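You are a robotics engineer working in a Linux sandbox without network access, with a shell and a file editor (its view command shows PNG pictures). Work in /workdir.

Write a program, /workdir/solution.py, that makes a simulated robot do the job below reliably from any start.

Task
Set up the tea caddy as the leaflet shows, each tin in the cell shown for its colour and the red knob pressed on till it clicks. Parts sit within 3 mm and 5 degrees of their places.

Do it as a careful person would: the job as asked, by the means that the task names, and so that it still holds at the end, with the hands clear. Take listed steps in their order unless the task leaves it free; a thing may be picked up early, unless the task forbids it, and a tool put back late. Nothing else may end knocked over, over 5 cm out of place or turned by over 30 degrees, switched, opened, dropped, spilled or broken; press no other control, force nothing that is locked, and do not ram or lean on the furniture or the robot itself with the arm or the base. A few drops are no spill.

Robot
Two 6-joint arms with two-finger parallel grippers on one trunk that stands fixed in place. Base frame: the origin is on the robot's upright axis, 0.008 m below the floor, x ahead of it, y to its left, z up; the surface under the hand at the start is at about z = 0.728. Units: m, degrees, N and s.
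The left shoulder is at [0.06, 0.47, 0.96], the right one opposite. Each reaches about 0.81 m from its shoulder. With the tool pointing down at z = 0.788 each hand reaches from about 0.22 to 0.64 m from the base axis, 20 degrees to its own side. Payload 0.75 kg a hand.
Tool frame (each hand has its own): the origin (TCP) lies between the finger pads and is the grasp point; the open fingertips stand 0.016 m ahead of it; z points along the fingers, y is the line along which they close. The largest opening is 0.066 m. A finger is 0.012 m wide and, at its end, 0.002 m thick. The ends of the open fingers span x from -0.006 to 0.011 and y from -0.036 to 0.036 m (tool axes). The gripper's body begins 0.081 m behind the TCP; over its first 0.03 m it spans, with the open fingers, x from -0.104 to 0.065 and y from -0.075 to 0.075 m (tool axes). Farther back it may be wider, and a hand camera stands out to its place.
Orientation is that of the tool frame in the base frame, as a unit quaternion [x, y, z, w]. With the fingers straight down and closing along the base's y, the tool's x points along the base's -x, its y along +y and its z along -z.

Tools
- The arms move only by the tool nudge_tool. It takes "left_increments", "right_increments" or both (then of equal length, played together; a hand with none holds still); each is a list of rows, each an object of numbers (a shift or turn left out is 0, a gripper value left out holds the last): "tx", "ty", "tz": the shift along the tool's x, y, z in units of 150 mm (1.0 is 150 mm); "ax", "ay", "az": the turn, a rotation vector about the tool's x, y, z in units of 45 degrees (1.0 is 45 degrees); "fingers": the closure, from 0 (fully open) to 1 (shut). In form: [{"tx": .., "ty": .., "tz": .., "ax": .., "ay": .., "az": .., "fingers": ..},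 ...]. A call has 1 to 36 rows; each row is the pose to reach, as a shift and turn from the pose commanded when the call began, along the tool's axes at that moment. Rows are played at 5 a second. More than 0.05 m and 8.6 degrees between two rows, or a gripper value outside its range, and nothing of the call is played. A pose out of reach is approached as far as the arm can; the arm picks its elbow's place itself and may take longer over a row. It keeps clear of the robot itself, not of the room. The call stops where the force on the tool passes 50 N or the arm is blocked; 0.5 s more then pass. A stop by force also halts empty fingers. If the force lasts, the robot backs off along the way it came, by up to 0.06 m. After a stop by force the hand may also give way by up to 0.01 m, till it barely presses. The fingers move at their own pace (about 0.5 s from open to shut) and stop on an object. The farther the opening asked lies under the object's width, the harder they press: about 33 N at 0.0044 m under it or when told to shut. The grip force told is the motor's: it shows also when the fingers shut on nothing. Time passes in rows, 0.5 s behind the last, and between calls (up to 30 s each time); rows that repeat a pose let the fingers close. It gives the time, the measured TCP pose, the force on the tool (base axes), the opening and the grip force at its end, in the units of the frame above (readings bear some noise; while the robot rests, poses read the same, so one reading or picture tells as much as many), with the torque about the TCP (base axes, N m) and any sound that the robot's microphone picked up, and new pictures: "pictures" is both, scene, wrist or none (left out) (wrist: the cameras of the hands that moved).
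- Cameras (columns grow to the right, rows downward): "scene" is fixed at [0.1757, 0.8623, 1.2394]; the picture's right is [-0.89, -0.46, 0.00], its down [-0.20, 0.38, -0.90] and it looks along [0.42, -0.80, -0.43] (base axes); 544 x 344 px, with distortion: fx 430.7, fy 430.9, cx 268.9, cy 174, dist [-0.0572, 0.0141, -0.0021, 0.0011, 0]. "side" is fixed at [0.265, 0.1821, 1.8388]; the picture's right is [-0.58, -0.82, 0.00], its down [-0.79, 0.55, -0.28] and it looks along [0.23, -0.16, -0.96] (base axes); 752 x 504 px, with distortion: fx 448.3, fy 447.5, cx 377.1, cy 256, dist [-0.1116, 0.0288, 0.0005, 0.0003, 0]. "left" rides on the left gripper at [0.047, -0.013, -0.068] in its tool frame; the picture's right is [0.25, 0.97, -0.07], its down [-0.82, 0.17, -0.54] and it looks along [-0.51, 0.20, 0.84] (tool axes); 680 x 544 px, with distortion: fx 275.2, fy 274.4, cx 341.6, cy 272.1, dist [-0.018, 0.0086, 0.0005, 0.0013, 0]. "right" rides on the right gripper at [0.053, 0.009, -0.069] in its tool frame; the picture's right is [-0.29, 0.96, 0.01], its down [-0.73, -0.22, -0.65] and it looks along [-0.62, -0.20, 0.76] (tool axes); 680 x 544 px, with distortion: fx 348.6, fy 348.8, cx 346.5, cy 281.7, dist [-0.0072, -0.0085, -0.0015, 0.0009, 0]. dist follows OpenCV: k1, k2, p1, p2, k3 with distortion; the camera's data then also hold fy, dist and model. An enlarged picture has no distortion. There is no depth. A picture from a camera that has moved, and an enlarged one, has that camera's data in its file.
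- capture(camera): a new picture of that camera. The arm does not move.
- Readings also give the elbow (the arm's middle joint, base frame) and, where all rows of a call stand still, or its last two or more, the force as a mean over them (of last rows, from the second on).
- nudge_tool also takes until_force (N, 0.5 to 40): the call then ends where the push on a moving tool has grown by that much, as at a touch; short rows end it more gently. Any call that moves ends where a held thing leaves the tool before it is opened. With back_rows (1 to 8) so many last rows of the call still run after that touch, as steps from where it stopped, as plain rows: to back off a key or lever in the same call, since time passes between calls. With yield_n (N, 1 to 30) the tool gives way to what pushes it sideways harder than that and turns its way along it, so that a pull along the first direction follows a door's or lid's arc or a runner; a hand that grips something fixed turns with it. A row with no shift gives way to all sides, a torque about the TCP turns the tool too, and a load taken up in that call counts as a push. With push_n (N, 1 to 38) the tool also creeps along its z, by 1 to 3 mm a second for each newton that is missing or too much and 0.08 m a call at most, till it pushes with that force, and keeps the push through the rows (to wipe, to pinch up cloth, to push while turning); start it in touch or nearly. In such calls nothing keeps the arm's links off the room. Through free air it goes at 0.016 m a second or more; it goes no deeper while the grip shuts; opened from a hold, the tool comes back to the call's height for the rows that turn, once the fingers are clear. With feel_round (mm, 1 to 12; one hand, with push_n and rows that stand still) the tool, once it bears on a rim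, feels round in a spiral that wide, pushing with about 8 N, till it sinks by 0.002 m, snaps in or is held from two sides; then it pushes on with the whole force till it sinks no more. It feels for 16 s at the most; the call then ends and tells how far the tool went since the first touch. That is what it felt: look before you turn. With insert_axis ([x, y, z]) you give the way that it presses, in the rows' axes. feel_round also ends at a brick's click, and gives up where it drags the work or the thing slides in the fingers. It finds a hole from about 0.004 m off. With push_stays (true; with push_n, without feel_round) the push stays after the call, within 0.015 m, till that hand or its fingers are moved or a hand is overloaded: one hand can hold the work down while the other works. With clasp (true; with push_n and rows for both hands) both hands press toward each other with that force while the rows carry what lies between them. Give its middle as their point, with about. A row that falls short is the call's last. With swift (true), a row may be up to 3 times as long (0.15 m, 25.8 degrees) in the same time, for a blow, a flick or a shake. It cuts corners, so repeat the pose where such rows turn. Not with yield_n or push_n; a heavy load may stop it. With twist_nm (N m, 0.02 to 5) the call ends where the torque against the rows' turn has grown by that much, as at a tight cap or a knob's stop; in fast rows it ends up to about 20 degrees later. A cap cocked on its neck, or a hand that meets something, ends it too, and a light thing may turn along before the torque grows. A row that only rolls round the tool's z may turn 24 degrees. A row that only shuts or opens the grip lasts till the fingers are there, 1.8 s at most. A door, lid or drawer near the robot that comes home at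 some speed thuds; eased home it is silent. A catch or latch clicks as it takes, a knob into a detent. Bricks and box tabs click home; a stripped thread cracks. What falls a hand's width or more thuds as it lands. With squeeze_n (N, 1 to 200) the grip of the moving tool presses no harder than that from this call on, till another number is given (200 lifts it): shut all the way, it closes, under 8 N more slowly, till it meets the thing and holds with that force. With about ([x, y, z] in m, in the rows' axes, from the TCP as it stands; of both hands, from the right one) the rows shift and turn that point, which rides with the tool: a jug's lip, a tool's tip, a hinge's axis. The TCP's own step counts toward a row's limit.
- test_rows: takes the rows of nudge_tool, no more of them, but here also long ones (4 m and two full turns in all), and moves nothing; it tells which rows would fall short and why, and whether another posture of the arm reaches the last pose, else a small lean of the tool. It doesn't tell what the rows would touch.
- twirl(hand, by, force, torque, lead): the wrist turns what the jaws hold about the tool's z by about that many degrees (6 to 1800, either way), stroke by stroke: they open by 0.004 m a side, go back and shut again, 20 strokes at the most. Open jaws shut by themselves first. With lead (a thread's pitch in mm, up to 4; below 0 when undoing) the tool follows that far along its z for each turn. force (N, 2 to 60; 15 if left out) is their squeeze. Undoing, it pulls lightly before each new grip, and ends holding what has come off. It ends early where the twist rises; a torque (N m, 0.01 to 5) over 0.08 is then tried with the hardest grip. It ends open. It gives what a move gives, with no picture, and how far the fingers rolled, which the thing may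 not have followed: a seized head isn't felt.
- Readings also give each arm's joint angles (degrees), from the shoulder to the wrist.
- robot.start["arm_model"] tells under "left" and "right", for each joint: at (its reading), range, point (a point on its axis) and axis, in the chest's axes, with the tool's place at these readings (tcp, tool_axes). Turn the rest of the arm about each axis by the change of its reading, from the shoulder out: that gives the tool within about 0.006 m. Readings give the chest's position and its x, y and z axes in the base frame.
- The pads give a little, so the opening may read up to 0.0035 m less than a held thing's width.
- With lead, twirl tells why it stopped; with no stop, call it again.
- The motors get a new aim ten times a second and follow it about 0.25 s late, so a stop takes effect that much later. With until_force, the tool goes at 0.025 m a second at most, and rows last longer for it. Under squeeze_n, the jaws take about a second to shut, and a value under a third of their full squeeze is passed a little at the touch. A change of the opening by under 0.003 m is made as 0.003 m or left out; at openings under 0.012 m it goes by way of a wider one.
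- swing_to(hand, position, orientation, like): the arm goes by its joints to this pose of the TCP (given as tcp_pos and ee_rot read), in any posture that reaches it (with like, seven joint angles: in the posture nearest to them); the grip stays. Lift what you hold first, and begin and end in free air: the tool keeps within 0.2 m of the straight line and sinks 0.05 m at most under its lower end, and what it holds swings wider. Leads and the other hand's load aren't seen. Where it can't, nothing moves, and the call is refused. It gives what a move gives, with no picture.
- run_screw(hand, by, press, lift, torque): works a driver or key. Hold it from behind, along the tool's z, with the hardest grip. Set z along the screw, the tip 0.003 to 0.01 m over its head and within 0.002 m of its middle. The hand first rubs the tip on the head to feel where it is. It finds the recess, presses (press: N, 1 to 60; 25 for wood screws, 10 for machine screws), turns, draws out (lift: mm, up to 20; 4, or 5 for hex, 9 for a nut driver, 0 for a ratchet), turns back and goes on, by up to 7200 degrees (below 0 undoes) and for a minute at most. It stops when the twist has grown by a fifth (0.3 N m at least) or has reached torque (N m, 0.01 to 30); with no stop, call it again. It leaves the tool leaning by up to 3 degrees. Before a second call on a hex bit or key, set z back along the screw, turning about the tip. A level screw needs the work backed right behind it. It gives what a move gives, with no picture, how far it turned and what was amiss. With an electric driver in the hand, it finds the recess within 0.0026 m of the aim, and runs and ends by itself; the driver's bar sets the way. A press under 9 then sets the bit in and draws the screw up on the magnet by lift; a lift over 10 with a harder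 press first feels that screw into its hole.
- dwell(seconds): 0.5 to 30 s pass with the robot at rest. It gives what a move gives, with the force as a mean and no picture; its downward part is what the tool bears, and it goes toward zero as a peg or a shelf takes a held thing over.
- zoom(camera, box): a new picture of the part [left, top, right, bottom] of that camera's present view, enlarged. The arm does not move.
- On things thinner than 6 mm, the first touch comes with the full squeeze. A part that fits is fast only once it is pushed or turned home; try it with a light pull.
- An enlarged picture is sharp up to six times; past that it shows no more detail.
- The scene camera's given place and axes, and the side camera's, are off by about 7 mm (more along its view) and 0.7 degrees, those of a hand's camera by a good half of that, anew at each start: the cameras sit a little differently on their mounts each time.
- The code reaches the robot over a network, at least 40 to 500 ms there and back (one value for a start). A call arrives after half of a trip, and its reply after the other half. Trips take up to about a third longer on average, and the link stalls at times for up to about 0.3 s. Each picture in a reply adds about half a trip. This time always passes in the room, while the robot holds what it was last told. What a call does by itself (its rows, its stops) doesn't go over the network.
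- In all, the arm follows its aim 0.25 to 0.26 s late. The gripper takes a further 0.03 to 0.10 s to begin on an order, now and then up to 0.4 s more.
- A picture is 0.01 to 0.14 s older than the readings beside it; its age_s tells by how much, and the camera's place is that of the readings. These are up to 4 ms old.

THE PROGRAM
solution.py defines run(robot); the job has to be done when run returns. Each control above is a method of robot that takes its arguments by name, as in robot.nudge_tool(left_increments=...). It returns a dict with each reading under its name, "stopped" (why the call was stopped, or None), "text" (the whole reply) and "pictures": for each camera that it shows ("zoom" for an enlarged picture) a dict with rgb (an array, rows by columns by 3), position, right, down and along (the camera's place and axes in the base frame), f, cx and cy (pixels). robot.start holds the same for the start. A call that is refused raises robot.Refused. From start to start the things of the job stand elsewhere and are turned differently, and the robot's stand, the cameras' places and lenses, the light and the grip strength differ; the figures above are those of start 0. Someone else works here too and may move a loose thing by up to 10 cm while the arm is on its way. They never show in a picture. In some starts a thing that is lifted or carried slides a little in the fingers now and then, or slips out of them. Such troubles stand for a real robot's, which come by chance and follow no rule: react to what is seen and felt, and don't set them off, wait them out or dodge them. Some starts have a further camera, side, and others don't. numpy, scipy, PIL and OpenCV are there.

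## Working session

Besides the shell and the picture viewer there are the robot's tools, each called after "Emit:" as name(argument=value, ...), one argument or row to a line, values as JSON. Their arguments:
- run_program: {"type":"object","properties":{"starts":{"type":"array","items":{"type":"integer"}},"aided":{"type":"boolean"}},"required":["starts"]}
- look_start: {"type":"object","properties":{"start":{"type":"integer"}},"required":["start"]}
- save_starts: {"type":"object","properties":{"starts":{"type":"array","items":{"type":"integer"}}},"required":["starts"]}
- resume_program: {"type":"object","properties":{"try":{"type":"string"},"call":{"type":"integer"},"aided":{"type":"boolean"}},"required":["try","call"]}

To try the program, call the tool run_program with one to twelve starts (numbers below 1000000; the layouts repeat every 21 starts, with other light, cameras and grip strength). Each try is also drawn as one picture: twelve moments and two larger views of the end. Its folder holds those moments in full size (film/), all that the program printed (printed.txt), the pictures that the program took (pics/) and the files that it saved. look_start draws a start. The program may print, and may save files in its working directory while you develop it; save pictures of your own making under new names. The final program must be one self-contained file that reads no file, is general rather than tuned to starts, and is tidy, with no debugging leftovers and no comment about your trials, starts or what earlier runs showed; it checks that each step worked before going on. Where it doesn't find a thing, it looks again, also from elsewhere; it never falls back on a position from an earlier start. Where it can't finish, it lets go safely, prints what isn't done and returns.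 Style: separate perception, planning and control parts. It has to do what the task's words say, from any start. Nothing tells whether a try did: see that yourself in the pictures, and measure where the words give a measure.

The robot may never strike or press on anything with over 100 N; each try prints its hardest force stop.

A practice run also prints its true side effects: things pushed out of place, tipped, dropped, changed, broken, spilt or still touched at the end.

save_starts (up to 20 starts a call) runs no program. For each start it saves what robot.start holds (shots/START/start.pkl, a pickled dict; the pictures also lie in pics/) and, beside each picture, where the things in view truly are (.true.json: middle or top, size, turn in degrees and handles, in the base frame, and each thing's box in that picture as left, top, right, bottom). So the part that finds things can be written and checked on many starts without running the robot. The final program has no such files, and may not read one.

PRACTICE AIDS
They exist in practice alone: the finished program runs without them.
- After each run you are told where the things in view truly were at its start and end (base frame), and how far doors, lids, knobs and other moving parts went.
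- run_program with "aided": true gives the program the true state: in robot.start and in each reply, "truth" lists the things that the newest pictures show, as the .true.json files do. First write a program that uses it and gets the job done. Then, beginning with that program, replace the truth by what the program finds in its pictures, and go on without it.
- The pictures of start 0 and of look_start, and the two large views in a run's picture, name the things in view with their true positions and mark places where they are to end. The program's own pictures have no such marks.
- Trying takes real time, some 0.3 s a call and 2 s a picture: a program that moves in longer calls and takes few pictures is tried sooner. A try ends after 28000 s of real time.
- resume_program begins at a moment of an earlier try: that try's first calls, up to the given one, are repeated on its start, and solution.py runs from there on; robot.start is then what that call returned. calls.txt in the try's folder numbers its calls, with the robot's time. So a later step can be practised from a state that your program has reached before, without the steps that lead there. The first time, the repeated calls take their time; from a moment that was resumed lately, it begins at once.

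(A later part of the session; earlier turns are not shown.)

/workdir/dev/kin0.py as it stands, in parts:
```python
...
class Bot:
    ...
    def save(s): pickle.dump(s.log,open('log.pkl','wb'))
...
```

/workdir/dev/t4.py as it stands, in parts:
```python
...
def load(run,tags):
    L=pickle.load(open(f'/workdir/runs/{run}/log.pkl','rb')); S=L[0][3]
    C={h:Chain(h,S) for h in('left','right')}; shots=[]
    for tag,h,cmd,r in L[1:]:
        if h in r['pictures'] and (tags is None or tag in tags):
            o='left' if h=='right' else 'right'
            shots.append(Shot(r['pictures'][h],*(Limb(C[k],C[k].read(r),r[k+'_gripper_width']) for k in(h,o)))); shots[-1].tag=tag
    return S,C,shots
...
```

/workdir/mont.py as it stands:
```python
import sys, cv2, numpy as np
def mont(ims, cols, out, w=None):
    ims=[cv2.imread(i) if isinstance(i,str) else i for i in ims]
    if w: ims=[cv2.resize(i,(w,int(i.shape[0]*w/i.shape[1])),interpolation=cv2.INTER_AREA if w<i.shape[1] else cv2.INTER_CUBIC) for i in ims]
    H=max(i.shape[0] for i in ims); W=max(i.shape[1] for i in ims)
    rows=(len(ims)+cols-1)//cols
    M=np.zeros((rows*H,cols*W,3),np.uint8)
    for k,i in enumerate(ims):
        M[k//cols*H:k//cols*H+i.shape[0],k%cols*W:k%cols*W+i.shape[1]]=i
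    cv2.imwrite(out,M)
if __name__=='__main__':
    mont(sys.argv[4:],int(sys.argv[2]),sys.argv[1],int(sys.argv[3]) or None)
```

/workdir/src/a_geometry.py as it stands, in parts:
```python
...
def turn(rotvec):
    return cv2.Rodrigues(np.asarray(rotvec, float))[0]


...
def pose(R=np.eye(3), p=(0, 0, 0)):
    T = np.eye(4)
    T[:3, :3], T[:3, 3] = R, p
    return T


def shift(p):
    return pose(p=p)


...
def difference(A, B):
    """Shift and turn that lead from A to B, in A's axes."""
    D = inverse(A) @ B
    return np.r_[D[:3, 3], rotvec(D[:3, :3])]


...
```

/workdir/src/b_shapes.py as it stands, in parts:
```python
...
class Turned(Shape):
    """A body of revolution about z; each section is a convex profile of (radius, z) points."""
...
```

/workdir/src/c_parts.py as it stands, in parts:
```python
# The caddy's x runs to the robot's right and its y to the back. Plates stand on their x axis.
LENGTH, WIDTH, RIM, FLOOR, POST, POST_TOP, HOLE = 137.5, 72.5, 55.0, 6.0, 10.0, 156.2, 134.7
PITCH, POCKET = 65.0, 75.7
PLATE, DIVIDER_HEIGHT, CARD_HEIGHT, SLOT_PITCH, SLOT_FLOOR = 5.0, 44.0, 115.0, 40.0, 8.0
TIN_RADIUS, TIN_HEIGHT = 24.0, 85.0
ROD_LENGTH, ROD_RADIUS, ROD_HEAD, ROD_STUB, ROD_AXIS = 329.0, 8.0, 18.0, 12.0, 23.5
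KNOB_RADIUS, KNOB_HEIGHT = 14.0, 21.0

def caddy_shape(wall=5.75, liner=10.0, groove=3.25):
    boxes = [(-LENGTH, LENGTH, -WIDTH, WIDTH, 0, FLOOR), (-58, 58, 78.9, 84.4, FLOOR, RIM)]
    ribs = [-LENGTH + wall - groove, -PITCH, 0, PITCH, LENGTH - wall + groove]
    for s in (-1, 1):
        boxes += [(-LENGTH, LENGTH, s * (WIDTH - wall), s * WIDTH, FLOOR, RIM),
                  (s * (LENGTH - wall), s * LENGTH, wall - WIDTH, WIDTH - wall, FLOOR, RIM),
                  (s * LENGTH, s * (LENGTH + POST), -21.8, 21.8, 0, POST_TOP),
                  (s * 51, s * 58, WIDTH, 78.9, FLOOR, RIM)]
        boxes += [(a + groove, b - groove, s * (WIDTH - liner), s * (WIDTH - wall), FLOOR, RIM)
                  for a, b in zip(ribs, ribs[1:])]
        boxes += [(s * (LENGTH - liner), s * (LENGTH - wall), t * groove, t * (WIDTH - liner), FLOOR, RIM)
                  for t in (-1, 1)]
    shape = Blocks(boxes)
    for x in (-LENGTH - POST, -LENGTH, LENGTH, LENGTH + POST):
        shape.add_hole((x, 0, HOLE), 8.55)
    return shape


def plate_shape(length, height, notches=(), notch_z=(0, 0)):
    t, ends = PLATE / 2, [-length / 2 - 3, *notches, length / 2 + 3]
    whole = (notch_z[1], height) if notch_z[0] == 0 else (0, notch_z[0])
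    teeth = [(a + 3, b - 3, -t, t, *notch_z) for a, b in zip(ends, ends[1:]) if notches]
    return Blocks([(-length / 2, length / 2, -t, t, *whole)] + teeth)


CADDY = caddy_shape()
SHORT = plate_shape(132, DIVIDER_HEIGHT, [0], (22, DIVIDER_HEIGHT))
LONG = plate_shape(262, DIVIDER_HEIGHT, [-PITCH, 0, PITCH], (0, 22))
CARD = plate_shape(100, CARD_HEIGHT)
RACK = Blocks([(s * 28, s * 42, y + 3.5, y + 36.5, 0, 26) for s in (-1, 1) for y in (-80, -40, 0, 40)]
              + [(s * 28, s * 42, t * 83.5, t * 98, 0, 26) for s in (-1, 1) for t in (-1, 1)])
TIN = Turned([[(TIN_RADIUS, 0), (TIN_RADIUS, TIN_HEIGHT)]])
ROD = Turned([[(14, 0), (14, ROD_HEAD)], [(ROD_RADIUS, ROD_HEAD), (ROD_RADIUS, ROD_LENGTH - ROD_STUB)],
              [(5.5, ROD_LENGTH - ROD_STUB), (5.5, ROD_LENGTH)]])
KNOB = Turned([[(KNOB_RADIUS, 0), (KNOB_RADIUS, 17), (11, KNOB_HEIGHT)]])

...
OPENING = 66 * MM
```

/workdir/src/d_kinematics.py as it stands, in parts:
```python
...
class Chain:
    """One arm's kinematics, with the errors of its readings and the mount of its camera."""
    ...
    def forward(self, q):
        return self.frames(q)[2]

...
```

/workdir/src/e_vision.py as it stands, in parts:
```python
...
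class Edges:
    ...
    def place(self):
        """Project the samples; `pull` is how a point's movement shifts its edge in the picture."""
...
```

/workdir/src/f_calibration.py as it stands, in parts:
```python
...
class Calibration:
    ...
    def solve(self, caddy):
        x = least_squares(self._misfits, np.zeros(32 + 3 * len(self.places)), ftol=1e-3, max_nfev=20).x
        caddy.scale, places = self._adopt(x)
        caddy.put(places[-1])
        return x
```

View /workdir/v/a.png

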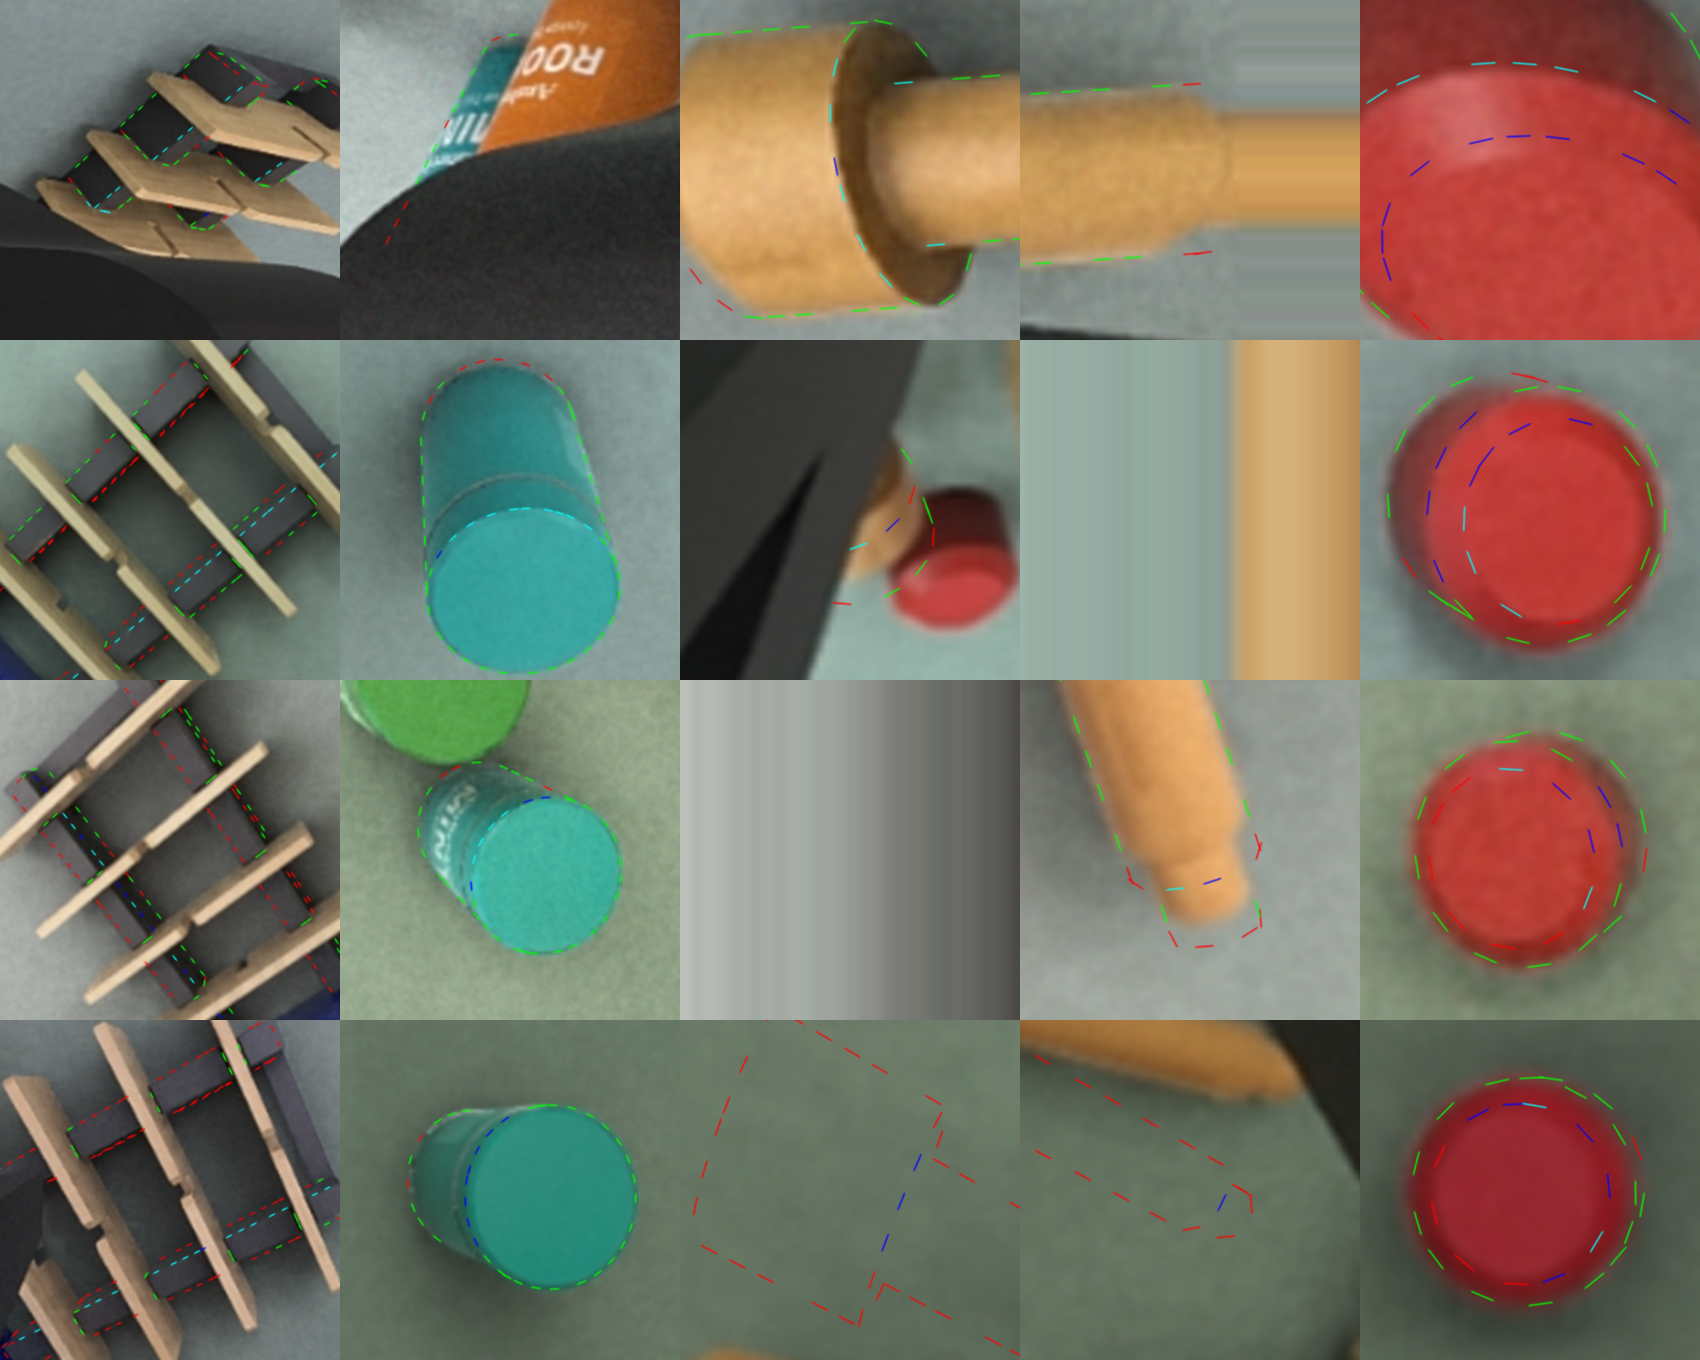

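```bash
cd /workdir && python3 - <<'E'
p='src/c_parts.py'; s=open(p).read()
s=s.replace('137.5, 72.5, 55.0, 6.0, 10.0, 156.2, 134.7','137.9, 72.8, 55.0, 6.0, 10.0, 156.8, 135.1').replace('65.0, 75.7','65.0, 76.0').replace('wall=5.75, liner=10.0','wall=5.9, liner=10.2').replace('78.9','79.2').replace('84.4','84.7').replace('21.8','21.9').replace('8.55','8.6')
s=s.replace('plate_shape(132,','plate_shape(131.5,').replace('plate_shape(262,','plate_shape(261.5,').replace('s * 28, s * 42','s * 27, s * 45')
s=s.replace('Turned([[(TIN_RADIUS, 0), (TIN_RADIUS, TIN_HEIGHT)]])','Turned([[(TIN_RADIUS, 2.5), (TIN_RADIUS, TIN_HEIGHT)]])').replace('24.0, 85.0','23.8, 85.0').replace('18.0, 12.0, 23.5','18.0, 13.0, 23.0')
s=s.replace('''ROD = Turned([[(14, 0), (14, ROD_HEAD)], [(ROD_RADIUS, ROD_HEAD), (ROD_RADIUS, ROD_LENGTH - ROD_STUB)],
              [(5.5, ROD_LENGTH - ROD_STUB), (5.5, ROD_LENGTH)]])''','''ROD = Turned([[(12, 0), (14, 2), (14, ROD_HEAD)],
              [(ROD_RADIUS, ROD_HEAD), (ROD_RADIUS, ROD_LENGTH - ROD_STUB - 3), (5.5, ROD_LENGTH - ROD_STUB)],
              [(5, ROD_LENGTH - ROD_STUB), (5, ROD_LENGTH - 1), (4, ROD_LENGTH)]])''').replace('(KNOB_RADIUS, 17)','(KNOB_RADIUS, 18)')
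open(p,'w').write(s)
E
cat > src/i_control.py <<'E'


# =============================================================================
# Control: moving soft joints that have friction
# =============================================================================

FRICTION = np.array([0.28, 0.75, 0.5, 0.2, 0.2, 0.3]) * DEG     # how far a joint trails its aim
DROOP = np.array([0, 0.15, 0.22, 0, 0.1, 0]) * DEG
FINEST = np.array([0.025, 0.025, 0.04, 0.08, 0.08, 0.12]) * DEG  # smaller corrections are left out
MOST_ROWS = 36


def row_between(A, B):
    step = difference(A, B) / np.repeat([0.15, 45 * DEG], 3)
    return dict(zip(("tx", "ty", "tz", "ax", "ay", "az"), map(float, step)))


class Arm(Limb):
    """A limb with its motors' aim, and the leads of that aim at which each joint starts to move."""

    def __init__(self, name, start):
        chain = Chain(name, start)
        super().__init__(chain, chain.read(start), start[name + "_gripper_width"])
        self.name, self.held = name, None
        self.aim = self.q - DROOP
        self.heading = np.zeros(6)
        self.leads = {sign: 0.85 * sign * FRICTION - DROOP for sign in (-1, 1)}

    def aims_for(self, path, take_up):
        """The motors' aims that draw the joints along a path of readings."""
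        aims, aim, resting = [], self.aim, self.q
        self.heading = np.zeros(6)
        for q in path:
            moves = np.abs(q - resting) > FINEST
            lead = np.where(q > resting, self.leads[1], self.leads[-1])
            if take_up and not aims:
                aims.append(np.where(moves, resting + lead, aim))
            self.heading = np.where(moves, np.sign(q - resting), self.heading)
            aim, resting = np.where(moves, q + lead, aim), np.where(moves, q, resting)
            aims.append(aim)
        return aims

    def learn(self, anew):
        """Take the present leads as those that the joints need; after a long move, guess the opposite ones."""
        lead = self.aim - self.q
        for sign in (-1, 1):
            moved = self.heading == sign
            self.leads[sign] = np.where(moved, lead, self.leads[sign])
            if anew:
                self.leads[-sign] = np.where(moved, lead - 1.7 * sign * FRICTION, self.leads[-sign])


class Rig:
    """Both arms, and all the calls to the robot."""

    def __init__(self, robot):
        self.robot, self.reply = robot, robot.start
        self.arms = self.left, self.right = [Arm(name, robot.start) for name in ("left", "right")]

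    def other(self, arm):
        return self.right if arm is self.left else self.left

    def read(self, reply):
        self.reply = reply
        for arm in self.arms:
            arm.q, arm.width = arm.chain.read(reply), reply[arm.name + "_gripper_width"]
            arm.place()

    def play(self, aims, widths=None, **options):
        """Send each arm's aims as rows, with the fingers' opening if one is given."""
        count = max(map(len, aims.values()))
        for first in range(0, count, MOST_ROWS):
            rows = {}
            for arm, path in aims.items():
                part = [path[min(k, len(path) - 1)] for k in range(first, min(first + MOST_ROWS, count))]
                fingers = {"fingers": float(np.clip(1 - widths[arm] / OPENING, 0, 1))} if arm in (widths or {}) else {}
                origin, arm.aim = arm.chain.forward(arm.aim), part[-1]
                rows[arm.name + "_increments"] = [{**row_between(origin, arm.chain.forward(q)), **fingers} for q in part]
            self.read(self.robot.nudge_tool(**rows, **options))

    def follow(self, paths, widths=None, far=False):
        """Move through free air along paths of joint readings."""
        self.play({arm: arm.aims_for(path, not far) for arm, path in paths.items()}, widths)
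        for arm in paths:
            arm.learn(far)
E
cat > solution.py <<'E'
exec(open('/workdir/dev/lib.py').read())
def run(robot):
    rig=Rig(robot); rng=np.random.default_rng(1); log=[]
    def tool(p,az,lean=0): return pose(turn(Z*az*DEG)@turn(Y*(np.pi-lean*DEG)),p)
    for a in rig.arms[:1]:
        sg=a.chain.side
        T=tool([.3,sg*.2,1.0],0)
        r=robot.swing_to(hand=a.name,position=T[:3,3].tolist(),orientation=Rotation.from_matrix(T[:3,:3]).as_quat().tolist()); q0=a.q; rig.read(r); a.aim=a.chain.solve(T)
        print('swing',r['time'],((a.q-q0)/DEG).round(1),((a.aim-a.q)/DEG).round(2))
        def rep(tag,T):
            e=(a.chain.forward(a.q)-T)[:3,3]/MM
            print(tag,e.round(1),'dq',((a.q-a.chain.solve(T))/DEG).round(2),'lead',((a.aim-a.q)/DEG).round(2),''.join('-0+'[int(h)+1] for h in a.heading))
        for p,az in [([.28,0,.86],0),([.3,sg*.3,.86],-sg*60)]:
            T=tool(p,az); q=a.chain.solve(T); rig.follow({a:np.linspace(a.q,q,14)[1:]},far=True); rep('far ',T)
            for k in range(4):
                rig.follow({a:[q]}); rep('  set',T)
            rig.read(robot.dwell(seconds=3)); rep('  dwell',T)
            for d in [10,5,3,10,20,-20]:
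                T=shift([0,0,-d*MM])@T; rig.follow({a:np.linspace(a.q,a.chain.solve(T),abs(d)//5+2)[1:]}); rep(f'  dn{d}',T)
E
```

```text
(no output)
```

Emit:
run_program(
  starts=[0,7],
  aided=true,
)

```text
start 0: the program ran to its end; ended at 40 s after 25 calls; force stops 0; side effects: none; picture: runs/010_start0/film.png
truly, at the start (base frame, m): tea caddy middle [0.593, -0.031, 0.812], turned -86.0 degrees; short divider middle [0.392, 0.352, 0.76], turned -93.0 degrees; short divider middle [0.435, 0.35, 0.76], turned -93.0 degrees; short divider middle [0.477, 0.348, 0.76], turned -93.0 degrees; long divider middle [0.52, 0.346, 0.76], turned -93.0 degrees; tea menu card middle [0.562, 0.344, 0.798], turned -93.0 degrees; assam tea tin middle [0.436, -0.408, 0.774], turned -80.0 degrees; green tea tin middle [0.694, -0.243, 0.774], turned -101.0 degrees; chamomile tea tin middle [0.569, -0.23, 0.774], turned -109.0 degrees; mint tea tin middle [0.544, -0.38, 0.774], turned -92.0 degrees; rooibos tea tin middle [0.514, -0.31, 0.774], turned -72.0 degrees; berry tea tin middle [0.353, -0.251, 0.774], turned -64.0 degrees; jasmine tea tin middle [0.63, -0.431, 0.774], turned -91.0 degrees; chai tea tin middle [0.68, -0.339, 0.774], turned -92.0 degrees; caddy handle middle [0.407, 0.02, 0.754], turned 167.0 degrees; handle knob middle [0.484, -0.215, 0.739], turned -127.0 degrees
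truly, at the end (base frame, m): tea caddy middle [0.593, -0.031, 0.812], turned -86.0 degrees; short divider middle [0.392, 0.352, 0.76], turned -93.0 degrees; short divider middle [0.435, 0.35, 0.76], turned -93.0 degrees; short divider middle [0.477, 0.348, 0.76], turned -93.0 degrees; long divider middle [0.52, 0.346, 0.76], turned -93.0 degrees; tea menu card middle [0.562, 0.344, 0.798], turned -93.0 degrees; assam tea tin middle [0.436, -0.408, 0.774], turned -80.0 degrees; green tea tin middle [0.694, -0.243, 0.774], turned -101.0 degrees; chamomile tea tin middle [0.569, -0.23, 0.774], turned -109.0 degrees; mint tea tin middle [0.544, -0.38, 0.774], turned -92.0 degrees; rooibos tea tin middle [0.514, -0.31, 0.774], turned -72.0 degrees; berry tea tin middle [0.353, -0.251, 0.774], turned -64.0 degrees; jasmine tea tin middle [0.63, -0.431, 0.774], turned -91.0 degrees; chai tea tin middle [0.68, -0.339, 0.774], turned -92.0 degrees; caddy handle middle [0.407, 0.02, 0.754], turned 167.0 degrees; handle knob middle [0.484, -0.215, 0.739], turned -127.0 degrees
[ 0.3  0.4 -0.5] dq [ 0.01 -0.06  0.2   0.11 -0.21  0.41] lead [ 0.36 -2.22 -0.75 -0.11 -0.06  0.19] +--00+
  set [ 0.6  0.9 -0.5] dq [ 0.18 -0.05  0.19 -0.2  -0.09  0.22] lead [ 0.19 -0.7  -0.94  0.03  0.22 -0.26] 0+--+-
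  set [ 0.7  1.2 -0.3] dq [ 0.23 -0.04  0.13 -0.28  0.07  0.09] lead [-0.38 -0.66 -1.07  0.45  0.15 -0.35] -+-++-
  dwell [ 0.7  1.2 -0.3] dq [ 0.23 -0.04  0.13 -0.28  0.07  0.09] lead [-0.38 -0.66 -1.07  0.45  0.15 -0.35] -+-++-
  dn10 [1.1 0.3 1.3] dq [ 0.05 -0.28  0.25  0.21 -0.29 -0.23] lead [-0.42 -0.38 -0.38  0.24  0.07 -0.03] -+++-0
  dn5 [-1.  -0.5 -0.4] dq [-0.2   0.03  0.02  0.22 -0.06 -0.24] lead [-0.22 -0.42 -0.41 -0.19  0.14  0.43] -++--+
  dn3 [1.1 0.9 0.6] dq [ 0.22  0.02 -0.16 -0.2   0.33  0.35] lead [ 0.14 -0.44 -0.25  0.01 -0.2   0.09] +++--+
  dn10 [ 0.8 -0.2 -0.1] dq [-0.01 -0.01  0.03  0.24 -0.21 -0.1 ] lead [-0.21 -0.43 -0.28 -0.06  0.01 -0.13] -+++--
  dn20 [ 0.3 -0.2  0.1] dq [-0.09  0.01 -0.04  0.32 -0.02 -0.17] lead [-0.13 -0.44 -0.24 -0.26  0.04 -0.07] 0++--0
  dn-20 [-0.3 -1.   1.5] dq [-0.05 -0.08 -0.16 -0.07  0.08 -0.01] lead [ 0.17 -2.14 -0.91 -0.12  0.07  0.07] +---++
far  [ 1.5 -1.9  5.6] dq [-0.11 -0.91 -0.23 -0.05  0.23 -0.5 ] lead [ 0.28 -1.23 -0.01 -0.14 -0.2   0.56] +-+0-+
  set [-0.7  0.4 -1.4] dq [ 0.15  0.12  0.2  -0.32 -0.23  0.78] lead [ 0.13 -0.07 -0.22  0.13  0.03 -0.22] +++0-+
  set [0.2 0.5 0.3] dq [ 0.17  0.02 -0.1  -0.13  0.24  0.55] lead [-0.37 -1.25 -0.76  0.07 -0.1  -0.5 ] ---++-
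  set [ 0.  -0.2  1.2] dq [-0.04 -0.31  0.1   0.01 -0.08 -0.16] lead [-0.33 -0.92 -0.32  0.06  0.11 -0.34] -0++--
  set [-0.4  0.  -1.4] dq [-0.07  0.32 -0.06  0.04  0.06 -0.33] lead [ 0.19 -0.39 -0.7   0.03 -0.02  0.11] ++-00+
  dwell [-0.1 -0.2 -1.4] dq [-0.05  0.31 -0.06  0.01 -0.05 -0.31] lead [ 0.18 -0.39 -0.7   0.06  0.09  0.09] ++-00+
  dn10 [ 0.8 -0.6  2.4] dq [-0.03 -0.31 -0.22  0.05  0.32 -0.04] lead [ 0.2  -0.08 -0.1   0.02 -0.21  0.04] +++0-+
  dn5 [ 0.1 -0.2 -0.6] dq [-0.04  0.01  0.14  0.04 -0.34 -0.04] lead [ 0.24 -0.09 -0.24  0.02  0.13  0.04] +++0-0
  dn3 [-0.5  0.6 -0.3] dq [0.01 0.03 0.03 0.06 0.12 0.08] lead [ 0.23 -0.12 -0.27  0.01  0.   -0.07] +++0-0
  dn10 [ 1.1 -0.5  0.8] dq [ 0.03  0.1  -0.37  0.02  0.37  0.1 ] lead [ 0.21 -0.22  0.09  0.05 -0.36 -0.1 ] 0++0-0
  dn20 [-0.2  0.   0. ] dq [-0.13 -0.11  0.17  0.26 -0.25  0.08] lead [-0.19 -0.1  -0.08 -0.2  -0.11 -0.08] -++0-0
  dn-20 [-0.   0.2  0. ] dq [ 0.11 -0.15  0.2  -0.17 -0.29 -0.01] lead [ 0.12 -1.11 -0.9   0.1   0.19  0.02] +---+0

start 7: the program ran to its end; ended at 42 s after 25 calls; force stops 0; side effects: none; picture: runs/010_start7/film.png
truly, at the start (base frame, m): tea caddy middle [0.582, 0.062, 0.786], turned -76.0 degrees; short divider middle [0.405, 0.376, 0.741], turned -101.0 degrees; short divider middle [0.441, 0.369, 0.741], turned -101.0 degrees; short divider middle [0.477, 0.358, 0.741], turned -102.0 degrees; long divider middle [0.514, 0.354, 0.741], turned -101.0 degrees; tea menu card middle [0.55, 0.347, 0.774], turned -101.0 degrees; assam tea tin middle [0.546, -0.196, 0.752], turned -123.0 degrees; green tea tin middle [0.58, -0.391, 0.752], turned -59.0 degrees; chamomile tea tin middle [0.682, -0.277, 0.752], turned -85.0 degrees;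 mint tea tin middle [0.638, -0.408, 0.752], turned -60.0 degrees; rooibos tea tin middle [0.585, -0.303, 0.752], turned -97.0 degrees; berry tea tin middle [0.365, -0.263, 0.752], turned -41.0 degrees; jasmine tea tin middle [0.633, -0.198, 0.752], turned -125.0 degrees; chai tea tin middle [0.493, -0.287, 0.752], turned -93.0 degrees; caddy handle middle [0.405, 0.023, 0.735], turned 176.0 degrees; handle knob middle [0.428, -0.155, 0.723], turned -73.0 degrees
truly, at the end (base frame, m): tea caddy middle [0.582, 0.062, 0.786], turned -76.0 degrees; short divider middle [0.405, 0.376, 0.741], turned -101.0 degrees; short divider middle [0.441, 0.369, 0.741], turned -101.0 degrees; short divider middle [0.477, 0.358, 0.741], turned -102.0 degrees; long divider middle [0.514, 0.354, 0.741], turned -101.0 degrees; tea menu card middle [0.55, 0.347, 0.774], turned -101.0 degrees; assam tea tin middle [0.546, -0.196, 0.752], turned -123.0 degrees; green tea tin middle [0.58, -0.391, 0.752], turned -59.0 degrees; chamomile tea tin middle [0.682, -0.277, 0.752], turned -85.0 degrees; mint tea tin middle [0.638, -0.408, 0.752], turned -60.0 degrees; rooibos tea tin middle [0.585, -0.303, 0.752], turned -97.0 degrees; berry tea tin middle [0.365, -0.263, 0.752], turned -41.0 degrees; jasmine tea tin middle [0.633, -0.198, 0.752], turned -125.0 degrees; chai tea tin middle [0.493, -0.287, 0.752], turned -93.0 degrees; caddy handle middle [0.405, 0.023, 0.735], turned 176.0 degrees; handle knob middle [0.428, -0.155, 0.723], turned -73.0 degrees
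 1.7 -1. ] dq [ 0.1  -0.27  0.7  -0.24 -0.38  0.09] lead [ 0.19 -1.81 -0.51  0.08  0.32 -0.04] 0-+-++
  set [-0.4  2.8 -1. ] dq [ 0.18 -0.25  0.66 -0.23 -0.08  0.18] lead [-0.37 -0.51 -1.32  0.41  0.4  -0.13] -+-++0
  set [ 0.2 -0.7  1.7] dq [-0.2   0.04 -0.41  0.5   0.38 -0.43] lead [-0.17 -0.55 -0.9  -0.09 -0.06  0.1 ] -+-+0-
  dwell [ 0.2 -0.7  1.7] dq [-0.2   0.04 -0.41  0.5   0.38 -0.43] lead [-0.17 -0.55 -0.9  -0.09 -0.06  0.1 ] -+-+0-
  dn10 [ 1.4 -2.   2.8] dq [-0.06 -0.03 -0.52  0.3   0.11 -0.28] lead [ 0.35 -0.52  0.02 -0.22 -0.17  0.24] +++--+
  dn5 [ 0.  -0.  -0.1] dq [ 0.06  0.09 -0.16 -0.17  0.19  0.06] lead [ 0.29 -0.62  0.17 -0.05 -0.36  0.19] +++--+
  dn3 [-0.8  0.7 -1.7] dq [ 0.06 -0.13  0.58 -0.31 -0.55  0.3 ] lead [-0.23 -0.49 -0.41  0.22  0.19 -0.06] -+++-0
  dn10 [0.3 0.7 0.7] dq [ 0.05 -0.1   0.05  0.02  0.14  0.29] lead [-0.27 -0.39 -0.43  0.19  0.06 -0.1 ] -+0+--
  dn20 [ 1.  -0.4  0.1] dq [ 0.07  0.08 -0.18  0.03  0.    0.3 ] lead [-0.31 -0.47 -0.23  0.18  0.05 -0.28] -++0--
  dn-20 [-0.7  1.9 -2.6] dq [-0.05  0.19  0.19  0.21  0.14 -0.  ] lead [-0.24 -1.99 -1.1   0.01  0.26 -0.15] ---0+-
far  [ 2.4 -2.3  5.1] dq [ 0.01 -0.73 -0.33 -0.21  0.07 -0.33] lead [ 0.28 -1.27  0.1   0.17 -0.02  0.52] +-+--+
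  set [-0.4  1.4 -0.9] dq [-0.02  0.07  0.13  0.4   0.02 -0.02] lead [ 0.31 -0.06 -0.03  0.11  0.03  0.54] 0+++0+
  set [0.2 1.7 0.3] dq [ 0.02 -0.06 -0.    0.53  0.26  0.19] lead [ 0.27 -1.21 -0.75 -0.36 -0.21  0.33] 0---00
  set [-0.8 -0.  -0.3] dq [ 0.03  0.11 -0.07 -0.24  0.28  0.19] lead [ 0.26 -0.18 -0.67 -0.12 -0.29 -0.18] 0+0---
  set [ 0.3  0.6 -0.2] dq [ 0.08  0.08 -0.05  0.09  0.09  0.01] lead [-0.27 -1.29  0.03  0.02 -0.39 -0.19] --++--
  dwell [ 0.3  0.7 -0.2] dq [ 0.09  0.08 -0.05  0.1   0.1   0.01] lead [-0.28 -1.28  0.02  0.02 -0.39 -0.19] --++--
  dn10 [ 0.6 -0.4 -0.1] dq [-0.08  0.12 -0.13  0.16  0.   -0.15] lead [-0.2  -0.3   0.16 -0.28 -0.39 -0.04] -++--0
  dn5 [ 0.4 -0.1  0.4] dq [-0.05 -0.22  0.2   0.17 -0.39 -0.23] lead [ 0.33 -0.07 -0.04 -0.45  0.    0.77] +++--+
  dn3 [-0.6 -0.3 -0.3] dq [ 0.1   0.    0.07 -0.45 -0.06  0.46] lead [ 0.22 -0.08 -0.09  0.    0.06  0.31] ++0--+
  dn10 [-0.2 -0.  -0.6] dq [ 0.16  0.15 -0.05 -0.4   0.05  0.35] lead [-0.36 -0.22  0.01  0.42  0.01 -0.54] -+++--
  dn20 [0.7 0.7 0. ] dq [ 0.1  -0.04  0.06  0.2  -0.14  0.2 ] lead [-0.46 -0.18 -0.05  0.22  0.15 -0.67] -+++--
  dn-20 [-1.3  0.5  0. ] dq [-0.25 -0.14  0.2   0.38  0.07 -0.52] lead [-0.19 -1.15 -0.94 -0.34  0.25 -0.11] ----+-
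```

```bash
cd /workdir && cat > solution.py <<'E'
exec(open('/workdir/dev/lib.py').read())
def run(robot):
    rig=Rig(robot); log=[]
    def tool(p,az,lean=0): return pose(turn(Z*az*DEG)@turn(Y*(np.pi-lean*DEG)),p)
    for a in rig.arms:
        T=tool([.28,0.0,.95],0) if a is rig.left else tool([.45,-.4,.95],0)
        r=robot.swing_to(hand=a.name,position=T[:3,3].tolist(),orientation=Rotation.from_matrix(T[:3,:3]).as_quat().tolist()); q0=a.q; rig.read(r); a.aim=a.chain.solve(T)
        print('swing',r['time'],((a.q-q0)/DEG).round(1),((a.aim-a.q)/DEG).round(2))
    for j in range(6):
        step=[.06,.12,.12,.1,.1,.1][j]
        for d in [1]*16+[-1]*28+[1]*12:
            rig.play({a:[a.aim+d*step*DEG*np.eye(6)[j]] for a in rig.arms}); log.append([[a.aim,a.q] for a in rig.arms])
    np.save('log.npy',log)
E
cat > dev/plot.py <<'E'
import numpy as np, cv2
def plot(series,out,W=1500,H=170):
    ims=[]
    for name,ys in series:
        im=np.full((H,W,3),255,np.uint8); lo=min(np.min(y) for y in ys); hi=max(np.max(y) for y in ys)
        for y,c in zip(ys,[(200,0,0),(0,0,220),(0,150,0),(0,0,0),(200,0,200),(0,160,200)]):
            cv2.polylines(im,[np.c_[np.linspace(5,W-5,len(y)),H-6-(np.array(y)-lo)/(hi-lo+1e-9)*(H-12)].astype(np.int32)],False,c,1,cv2.LINE_AA)
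        cv2.putText(im,f'{name} [{lo:.2f},{hi:.2f}]',(5,14),0,.45,(0,0,0),1,cv2.LINE_AA); im[-1]=150; ims.append(im)
    cv2.imwrite(out,np.vstack(ims))
E
```

```text
(no output)
```

Emit:
run_program(
  starts=[0],
  aided=true,
)

```text
start 0: the program ran to its end; ended at 262 s after 338 calls; force stops 0; side effects: none; picture: runs/011_start0/film.png
truly, at the start (base frame, m): tea caddy middle [0.593, -0.031, 0.812], turned -86.0 degrees; short divider middle [0.392, 0.352, 0.76], turned -93.0 degrees; short divider middle [0.435, 0.35, 0.76], turned -93.0 degrees; short divider middle [0.477, 0.348, 0.76], turned -93.0 degrees; long divider middle [0.52, 0.346, 0.76], turned -93.0 degrees; tea menu card middle [0.562, 0.344, 0.798], turned -93.0 degrees; assam tea tin middle [0.436, -0.408, 0.774], turned -80.0 degrees; green tea tin middle [0.694, -0.243, 0.774], turned -101.0 degrees; chamomile tea tin middle [0.569, -0.23, 0.774], turned -109.0 degrees; mint tea tin middle [0.544, -0.38, 0.774], turned -92.0 degrees; rooibos tea tin middle [0.514, -0.31, 0.774], turned -72.0 degrees; berry tea tin middle [0.353, -0.251, 0.774], turned -64.0 degrees; jasmine tea tin middle [0.63, -0.431, 0.774], turned -91.0 degrees; chai tea tin middle [0.68, -0.339, 0.774], turned -92.0 degrees; caddy handle middle [0.407, 0.02, 0.754], turned 167.0 degrees; handle knob middle [0.484, -0.215, 0.739], turned -127.0 degrees
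truly, at the end (base frame, m): tea caddy middle [0.593, -0.031, 0.812], turned -86.0 degrees; short divider middle [0.392, 0.352, 0.76], turned -93.0 degrees; short divider middle [0.435, 0.35, 0.76], turned -93.0 degrees; short divider middle [0.477, 0.348, 0.76], turned -93.0 degrees; long divider middle [0.52, 0.346, 0.76], turned -93.0 degrees; tea menu card middle [0.562, 0.344, 0.798], turned -93.0 degrees; assam tea tin middle [0.436, -0.408, 0.774], turned -80.0 degrees; green tea tin middle [0.694, -0.243, 0.774], turned -101.0 degrees; chamomile tea tin middle [0.569, -0.23, 0.774], turned -109.0 degrees; mint tea tin middle [0.544, -0.38, 0.774], turned -92.0 degrees; rooibos tea tin middle [0.514, -0.31, 0.774], turned -72.0 degrees; berry tea tin middle [0.353, -0.251, 0.774], turned -64.0 degrees; jasmine tea tin middle [0.63, -0.431, 0.774], turned -91.0 degrees; chai tea tin middle [0.68, -0.339, 0.774], turned -92.0 degrees; caddy handle middle [0.407, 0.02, 0.754], turned 167.0 degrees; handle knob middle [0.484, -0.215, 0.739], turned -127.0 degrees
swing 1.1 [ -1.2  -0.1  17.5   0.  -17.8  -1.3] [-0.26 -0.68 -0.07  0.09 -0.17 -0.5 ]
swing 2.3 [ -8.4  -5.6  18.1   0.1 -11.9  -8.1] [-0.12 -1.59  0.04 -0.16 -0.16 -0.26]
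```

```bash
cd /workdir/dev && python3 -c "
from plot import *
L=np.degrees(np.load('../runs/011_start0/log.npy')); L=L-L[:1,:,:1]
plot([(f'j{j}',[L[:,0,0,j],L[:,0,1,j],L[:,1,1,j]]) for j in range(6)],'../v/a.png')"
```

```text
(no output)
```

View /workdir/v/a.png

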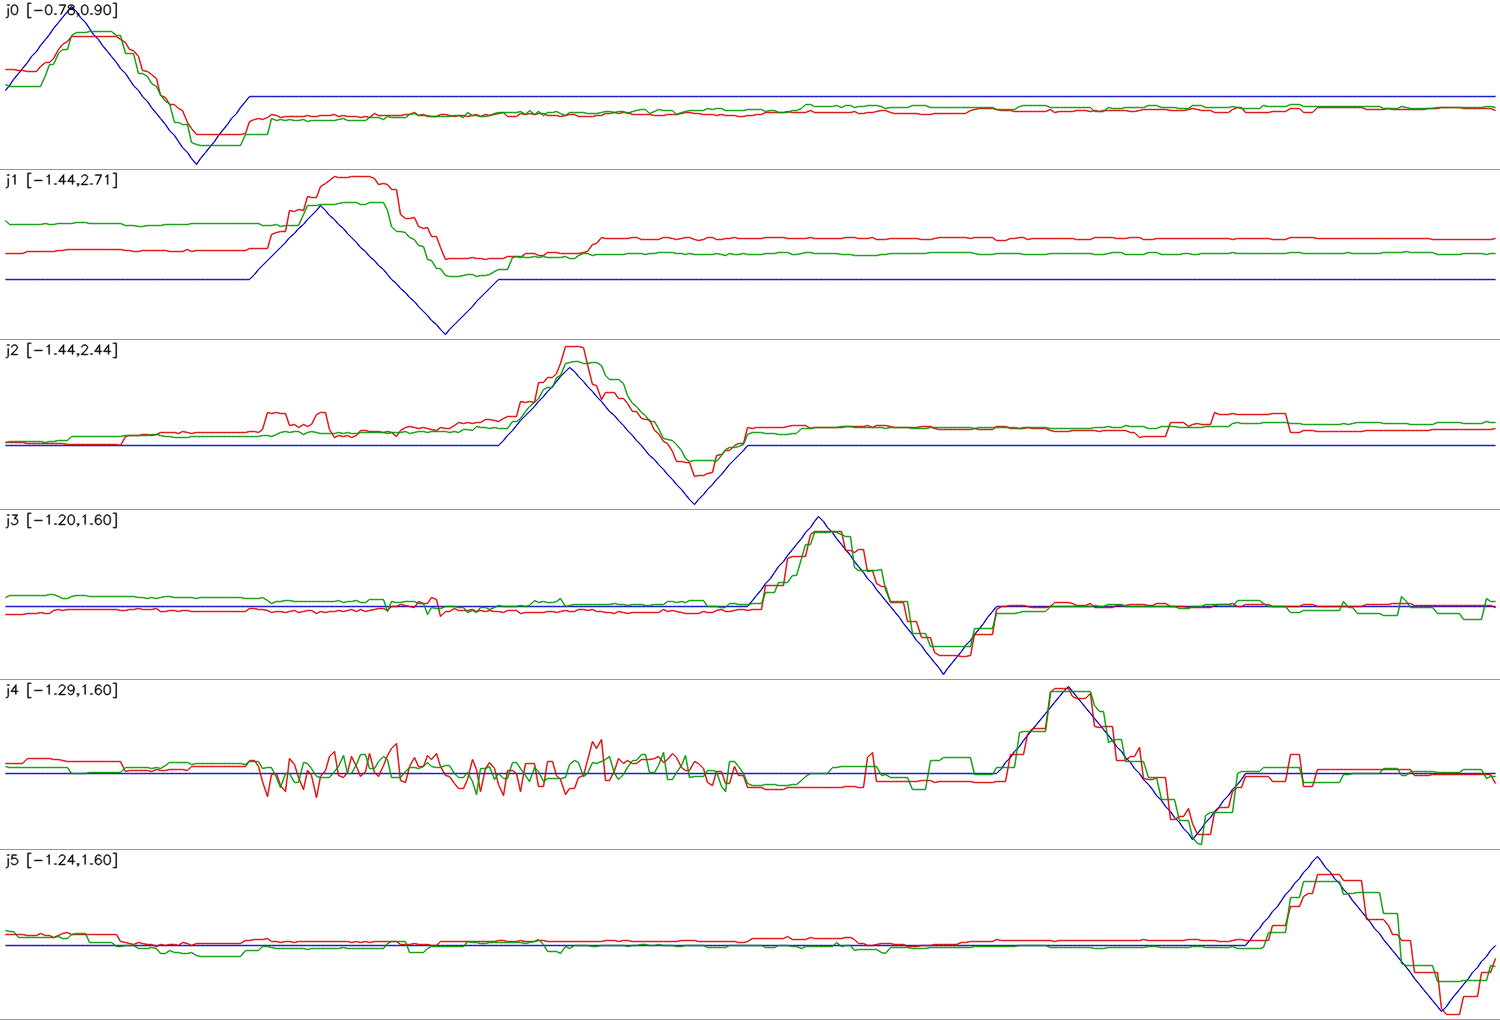

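```bash
cd /workdir/dev && python3 -c "
import numpy as np
L=np.degrees(np.load('../runs/011_start0/log.npy')); print(L[0,:,0].round()); D=np.diff(L[:,:,1],axis=0,prepend=L[:1,:,1])
for ph,j in [(5,5),(4,4),(3,3),(0,0),(1,1),(1,4),(2,2),(2,4)]:
  for a in (0,1): print(ph,j,' '.join('.' if abs(x)<.025 else str(int(round(x*100))) for x in D[56*ph:56*ph+56,a,j]))
"
```

```text
[[-65.  35.  60.   0.  86. -65.]
 [ 10.  10.  98.  -0.  72.  10.]]
5 5 . . . . . 27 . . . 34 . . 19 5 . 35 . . . . . -11 . . . . -70 . . . . -11 -16 . -11 . . -58 . . . . . -64 -11 . . . 32 . . . 43 . . 26
5 5 . . . . 27 . . . . 61 . . 30 . . . . . . . . -24 . . . . . . . . -38 . . . -89 -5 . . . . . . -29 . . . . . . . . . . . 27 .
4 4 . . 49 . . . 37 11 . . . 66 7 . . . -15 -4 . . 11 -61 . . . . -62 . . 8 . 16 -57 . . 4 . . -78 . 6 . 15 -28 -20 . . . 41 8 . . 31 6 . 20
4 4 . . . . 64 . . . . . . 74 . . . . . . . . . -26 -11 . -56 4 . . -40 . . . . -28 . . -41 . . . -37 . . -32 -11 . 52 6 . . . . . 70 4 .
3 3 . . . 43 . . . . 47 3 . . . 39 5 . . . . . . -33 . -3 6 . -40 . -24 -4 . -28 . . . -34 . . -28 . . -27 -5 . . . . . . . 38 . . . . 44
3 3 . . . 20 . . 17 . . 14 . 29 26 . 22 . . . . . -3 -4 . -55 -5 . . . . . -35 -22 . . . . -57 . . . -22 . . . . . . . . . 31 . . . . 28
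0 0 . . . . . . . . 5 5 . 4 10 5 3 5 . . . . . . . . . . -3 -3 -7 . -6 -15 . -3 -4 -18 . -7 . -4 . -13 -7 -6 . . . . . . . . . . . 13
0 0 . -3 . . . . . . . 11 12 . 12 5 . 14 4 . . . . . . . . -4 . -20 . . -21 . -4 -7 -3 -8 -8 . -20 . . . -19 . . . . . . . . . . . 11 .
1 1 . . . . 36 4 4 . 54 . 5 . 36 -3 . 29 6 10 9 . . . 3 . . . . -6 -15 . . -14 . -65 -12 . . -23 -4 . -23 . -30 -30 . . . . . . . . . . . .
1 1 . . -5 . . . -3 . . . . 30 24 . . 3 . . . 3 . . . . -4 . 5 . . . -20 -43 -13 . -4 -11 -6 -15 -4 -33 -4 -20 . -19 . . . . . . -3 . . 4 6 5
1 4 . -11 -27 -28 41 . -22 -10 60 -11 -25 -21 34 -8 -40 38 12 24 11 -44 -5 10 30 -18 -18 9 32 -34 -8 20 19 12 10 -67 -3 28 17 -17 . 21 -8 11 -23 -17 . -13 -9 . 16 37 -19 -40 42 10 -11 -28
1 4 . . -12 . . -17 -18 25 . -16 . 35 . -10 -14 . . . 11 8 21 -33 . 16 20 . -26 . 11 10 -5 -34 . . 10 6 . . 3 9 -9 . . 3 . -15 -7 . 10 -17 -23 47 . 3 -24 12
2 2 7 5 . . 38 -3 . . 48 . 13 . 9 26 43 . . . -4 -41 -48 -3 -35 19 . . -14 . -13 -18 . -18 -4 . -27 -6 -21 -4 -19 -24 . . . -33 . . 4 3 41 . 12 . 11 5 . 38
2 2 . . 16 . 8 15 14 7 11 24 5 . 24 6 28 4 . . -5 . . . -6 -23 -11 . . -8 -30 -19 -8 -15 -6 -15 . -17 -24 -3 . -11 -14 -20 -7 . . . . . -3 13 17 3 . . 5 26
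2 4 -22 46 . -6 -32 51 . . -41 . 47 . -26 -8 -28 11 . 20 3 29 34 -13 15 -74 . 17 23 -10 7 -6 . 7 . . 3 4 -13 7 10 -7 -18 -5 . 17 -4 -9 -26 -4 24 . -21 . 30 -15 . -22
2 4 -9 . 29 . -10 -13 -12 27 -8 -18 4 . . . . 25 6 . -27 6 20 . 3 4 5 -31 -11 9 12 14 . 11 . -34 . 13 24 -48 . 12 14 17 -39 . . . 12 . . -29 -9 56 . -9 -12 -19
```

```bash
cd /workdir && cat > solution.py <<'E'
exec(open('/workdir/dev/lib.py').read())
def run(robot):
    rig=Rig(robot); log=[]; a=rig.left
    def tool(p,az,lean=0): return pose(turn(Z*az*DEG)@turn(Y*(np.pi-lean*DEG)),p)
    def swing(q):
        T=a.chain.forward(q); rig.read(robot.swing_to(hand=a.name,position=T[:3,3].tolist(),orientation=Rotation.from_matrix(T[:3,:3]).as_quat().tolist())); a.aim=q
    swing(a.chain.solve(tool([.28,0.0,.95],0)))
    for mode in ['swing','rep3','yield','until','wiggle','about']:
        t=rig.reply['time']
        for d in [1]*15+[-1]*15:
            q=a.aim+d*.2*DEG*np.eye(6)[1]
            if mode=='swing': swing(q)
            if mode=='rep3': rig.play({a:[q]*3})
            if mode=='yield': rig.play({a:[q]},yield_n=30)
            if mode=='until': rig.play({a:[q]},until_force=35)
            if mode=='wiggle': rig.play({a:[q+np.eye(6)[5]*.8*DEG,q]})
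            if mode=='about': rig.play({a:[q]},swift=True)
            log.append([a.aim,a.q])
        print(mode,(rig.reply['time']-t)/30,[k for k in rig.reply if k not in robot.start])
    np.save('log.npy',log)
E
```

```text
(no output)
```

Emit:
run_program(
  starts=[0],
  aided=true,
)

```text
start 0: the program ran to its end; ended at 158 s after 181 calls; force stops 0; side effects: none; picture: runs/012_start0/film.png
truly, at the start (base frame, m): tea caddy middle [0.593, -0.031, 0.812], turned -86.0 degrees; short divider middle [0.392, 0.352, 0.76], turned -93.0 degrees; short divider middle [0.435, 0.35, 0.76], turned -93.0 degrees; short divider middle [0.477, 0.348, 0.76], turned -93.0 degrees; long divider middle [0.52, 0.346, 0.76], turned -93.0 degrees; tea menu card middle [0.562, 0.344, 0.798], turned -93.0 degrees; assam tea tin middle [0.436, -0.408, 0.774], turned -80.0 degrees; green tea tin middle [0.694, -0.243, 0.774], turned -101.0 degrees; chamomile tea tin middle [0.569, -0.23, 0.774], turned -109.0 degrees; mint tea tin middle [0.544, -0.38, 0.774], turned -92.0 degrees; rooibos tea tin middle [0.514, -0.31, 0.774], turned -72.0 degrees; berry tea tin middle [0.353, -0.251, 0.774], turned -64.0 degrees; jasmine tea tin middle [0.63, -0.431, 0.774], turned -91.0 degrees; chai tea tin middle [0.68, -0.339, 0.774], turned -92.0 degrees; caddy handle middle [0.407, 0.02, 0.754], turned 167.0 degrees; handle knob middle [0.484, -0.215, 0.739], turned -127.0 degrees
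truly, at the end (base frame, m): tea caddy middle [0.593, -0.031, 0.812], turned -86.0 degrees; short divider middle [0.392, 0.352, 0.76], turned -93.0 degrees; short divider middle [0.435, 0.35, 0.76], turned -93.0 degrees; short divider middle [0.477, 0.348, 0.76], turned -93.0 degrees; long divider middle [0.52, 0.346, 0.76], turned -93.0 degrees; tea menu card middle [0.562, 0.344, 0.798], turned -93.0 degrees; assam tea tin middle [0.436, -0.408, 0.774], turned -80.0 degrees; green tea tin middle [0.694, -0.243, 0.774], turned -101.0 degrees; chamomile tea tin middle [0.569, -0.23, 0.774], turned -109.0 degrees; mint tea tin middle [0.544, -0.38, 0.774], turned -92.0 degrees; rooibos tea tin middle [0.514, -0.31, 0.774], turned -72.0 degrees; berry tea tin middle [0.353, -0.251, 0.774], turned -64.0 degrees; jasmine tea tin middle [0.63, -0.431, 0.774], turned -91.0 degrees; chai tea tin middle [0.68, -0.339, 0.774], turned -92.0 degrees; caddy handle middle [0.407, 0.02, 0.754], turned 167.0 degrees; handle knob middle [0.484, -0.215, 0.739], turned -127.0 degrees
swing 0.7699999999999999 []
rep3 1.1699999999999997 ['left_mean force', 'right_mean force', "left joints allow a turn about the tool's z of"]
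yield 0.7700000000000002 ["left joints allow a turn about the tool's z of"]
until 0.7666666666666667 ["left joints allow a turn about the tool's z of"]
wiggle 0.9733333333333329 ["left joints allow a turn about the tool's z of"]
about 0.7766666666666671 ["left joints allow a turn about the tool's z of"]
```

```bash
cd /workdir/dev && python3 -c "
from plot import *
L=np.degrees(np.load('../runs/012_start0/log.npy')); L=L-L[:1,:1]
plot([(f'j{j}',[L[:,0,j],L[:,1,j]]) for j in range(6)],'../v/a.png',1200,120)"
```

```text
(no output)
```

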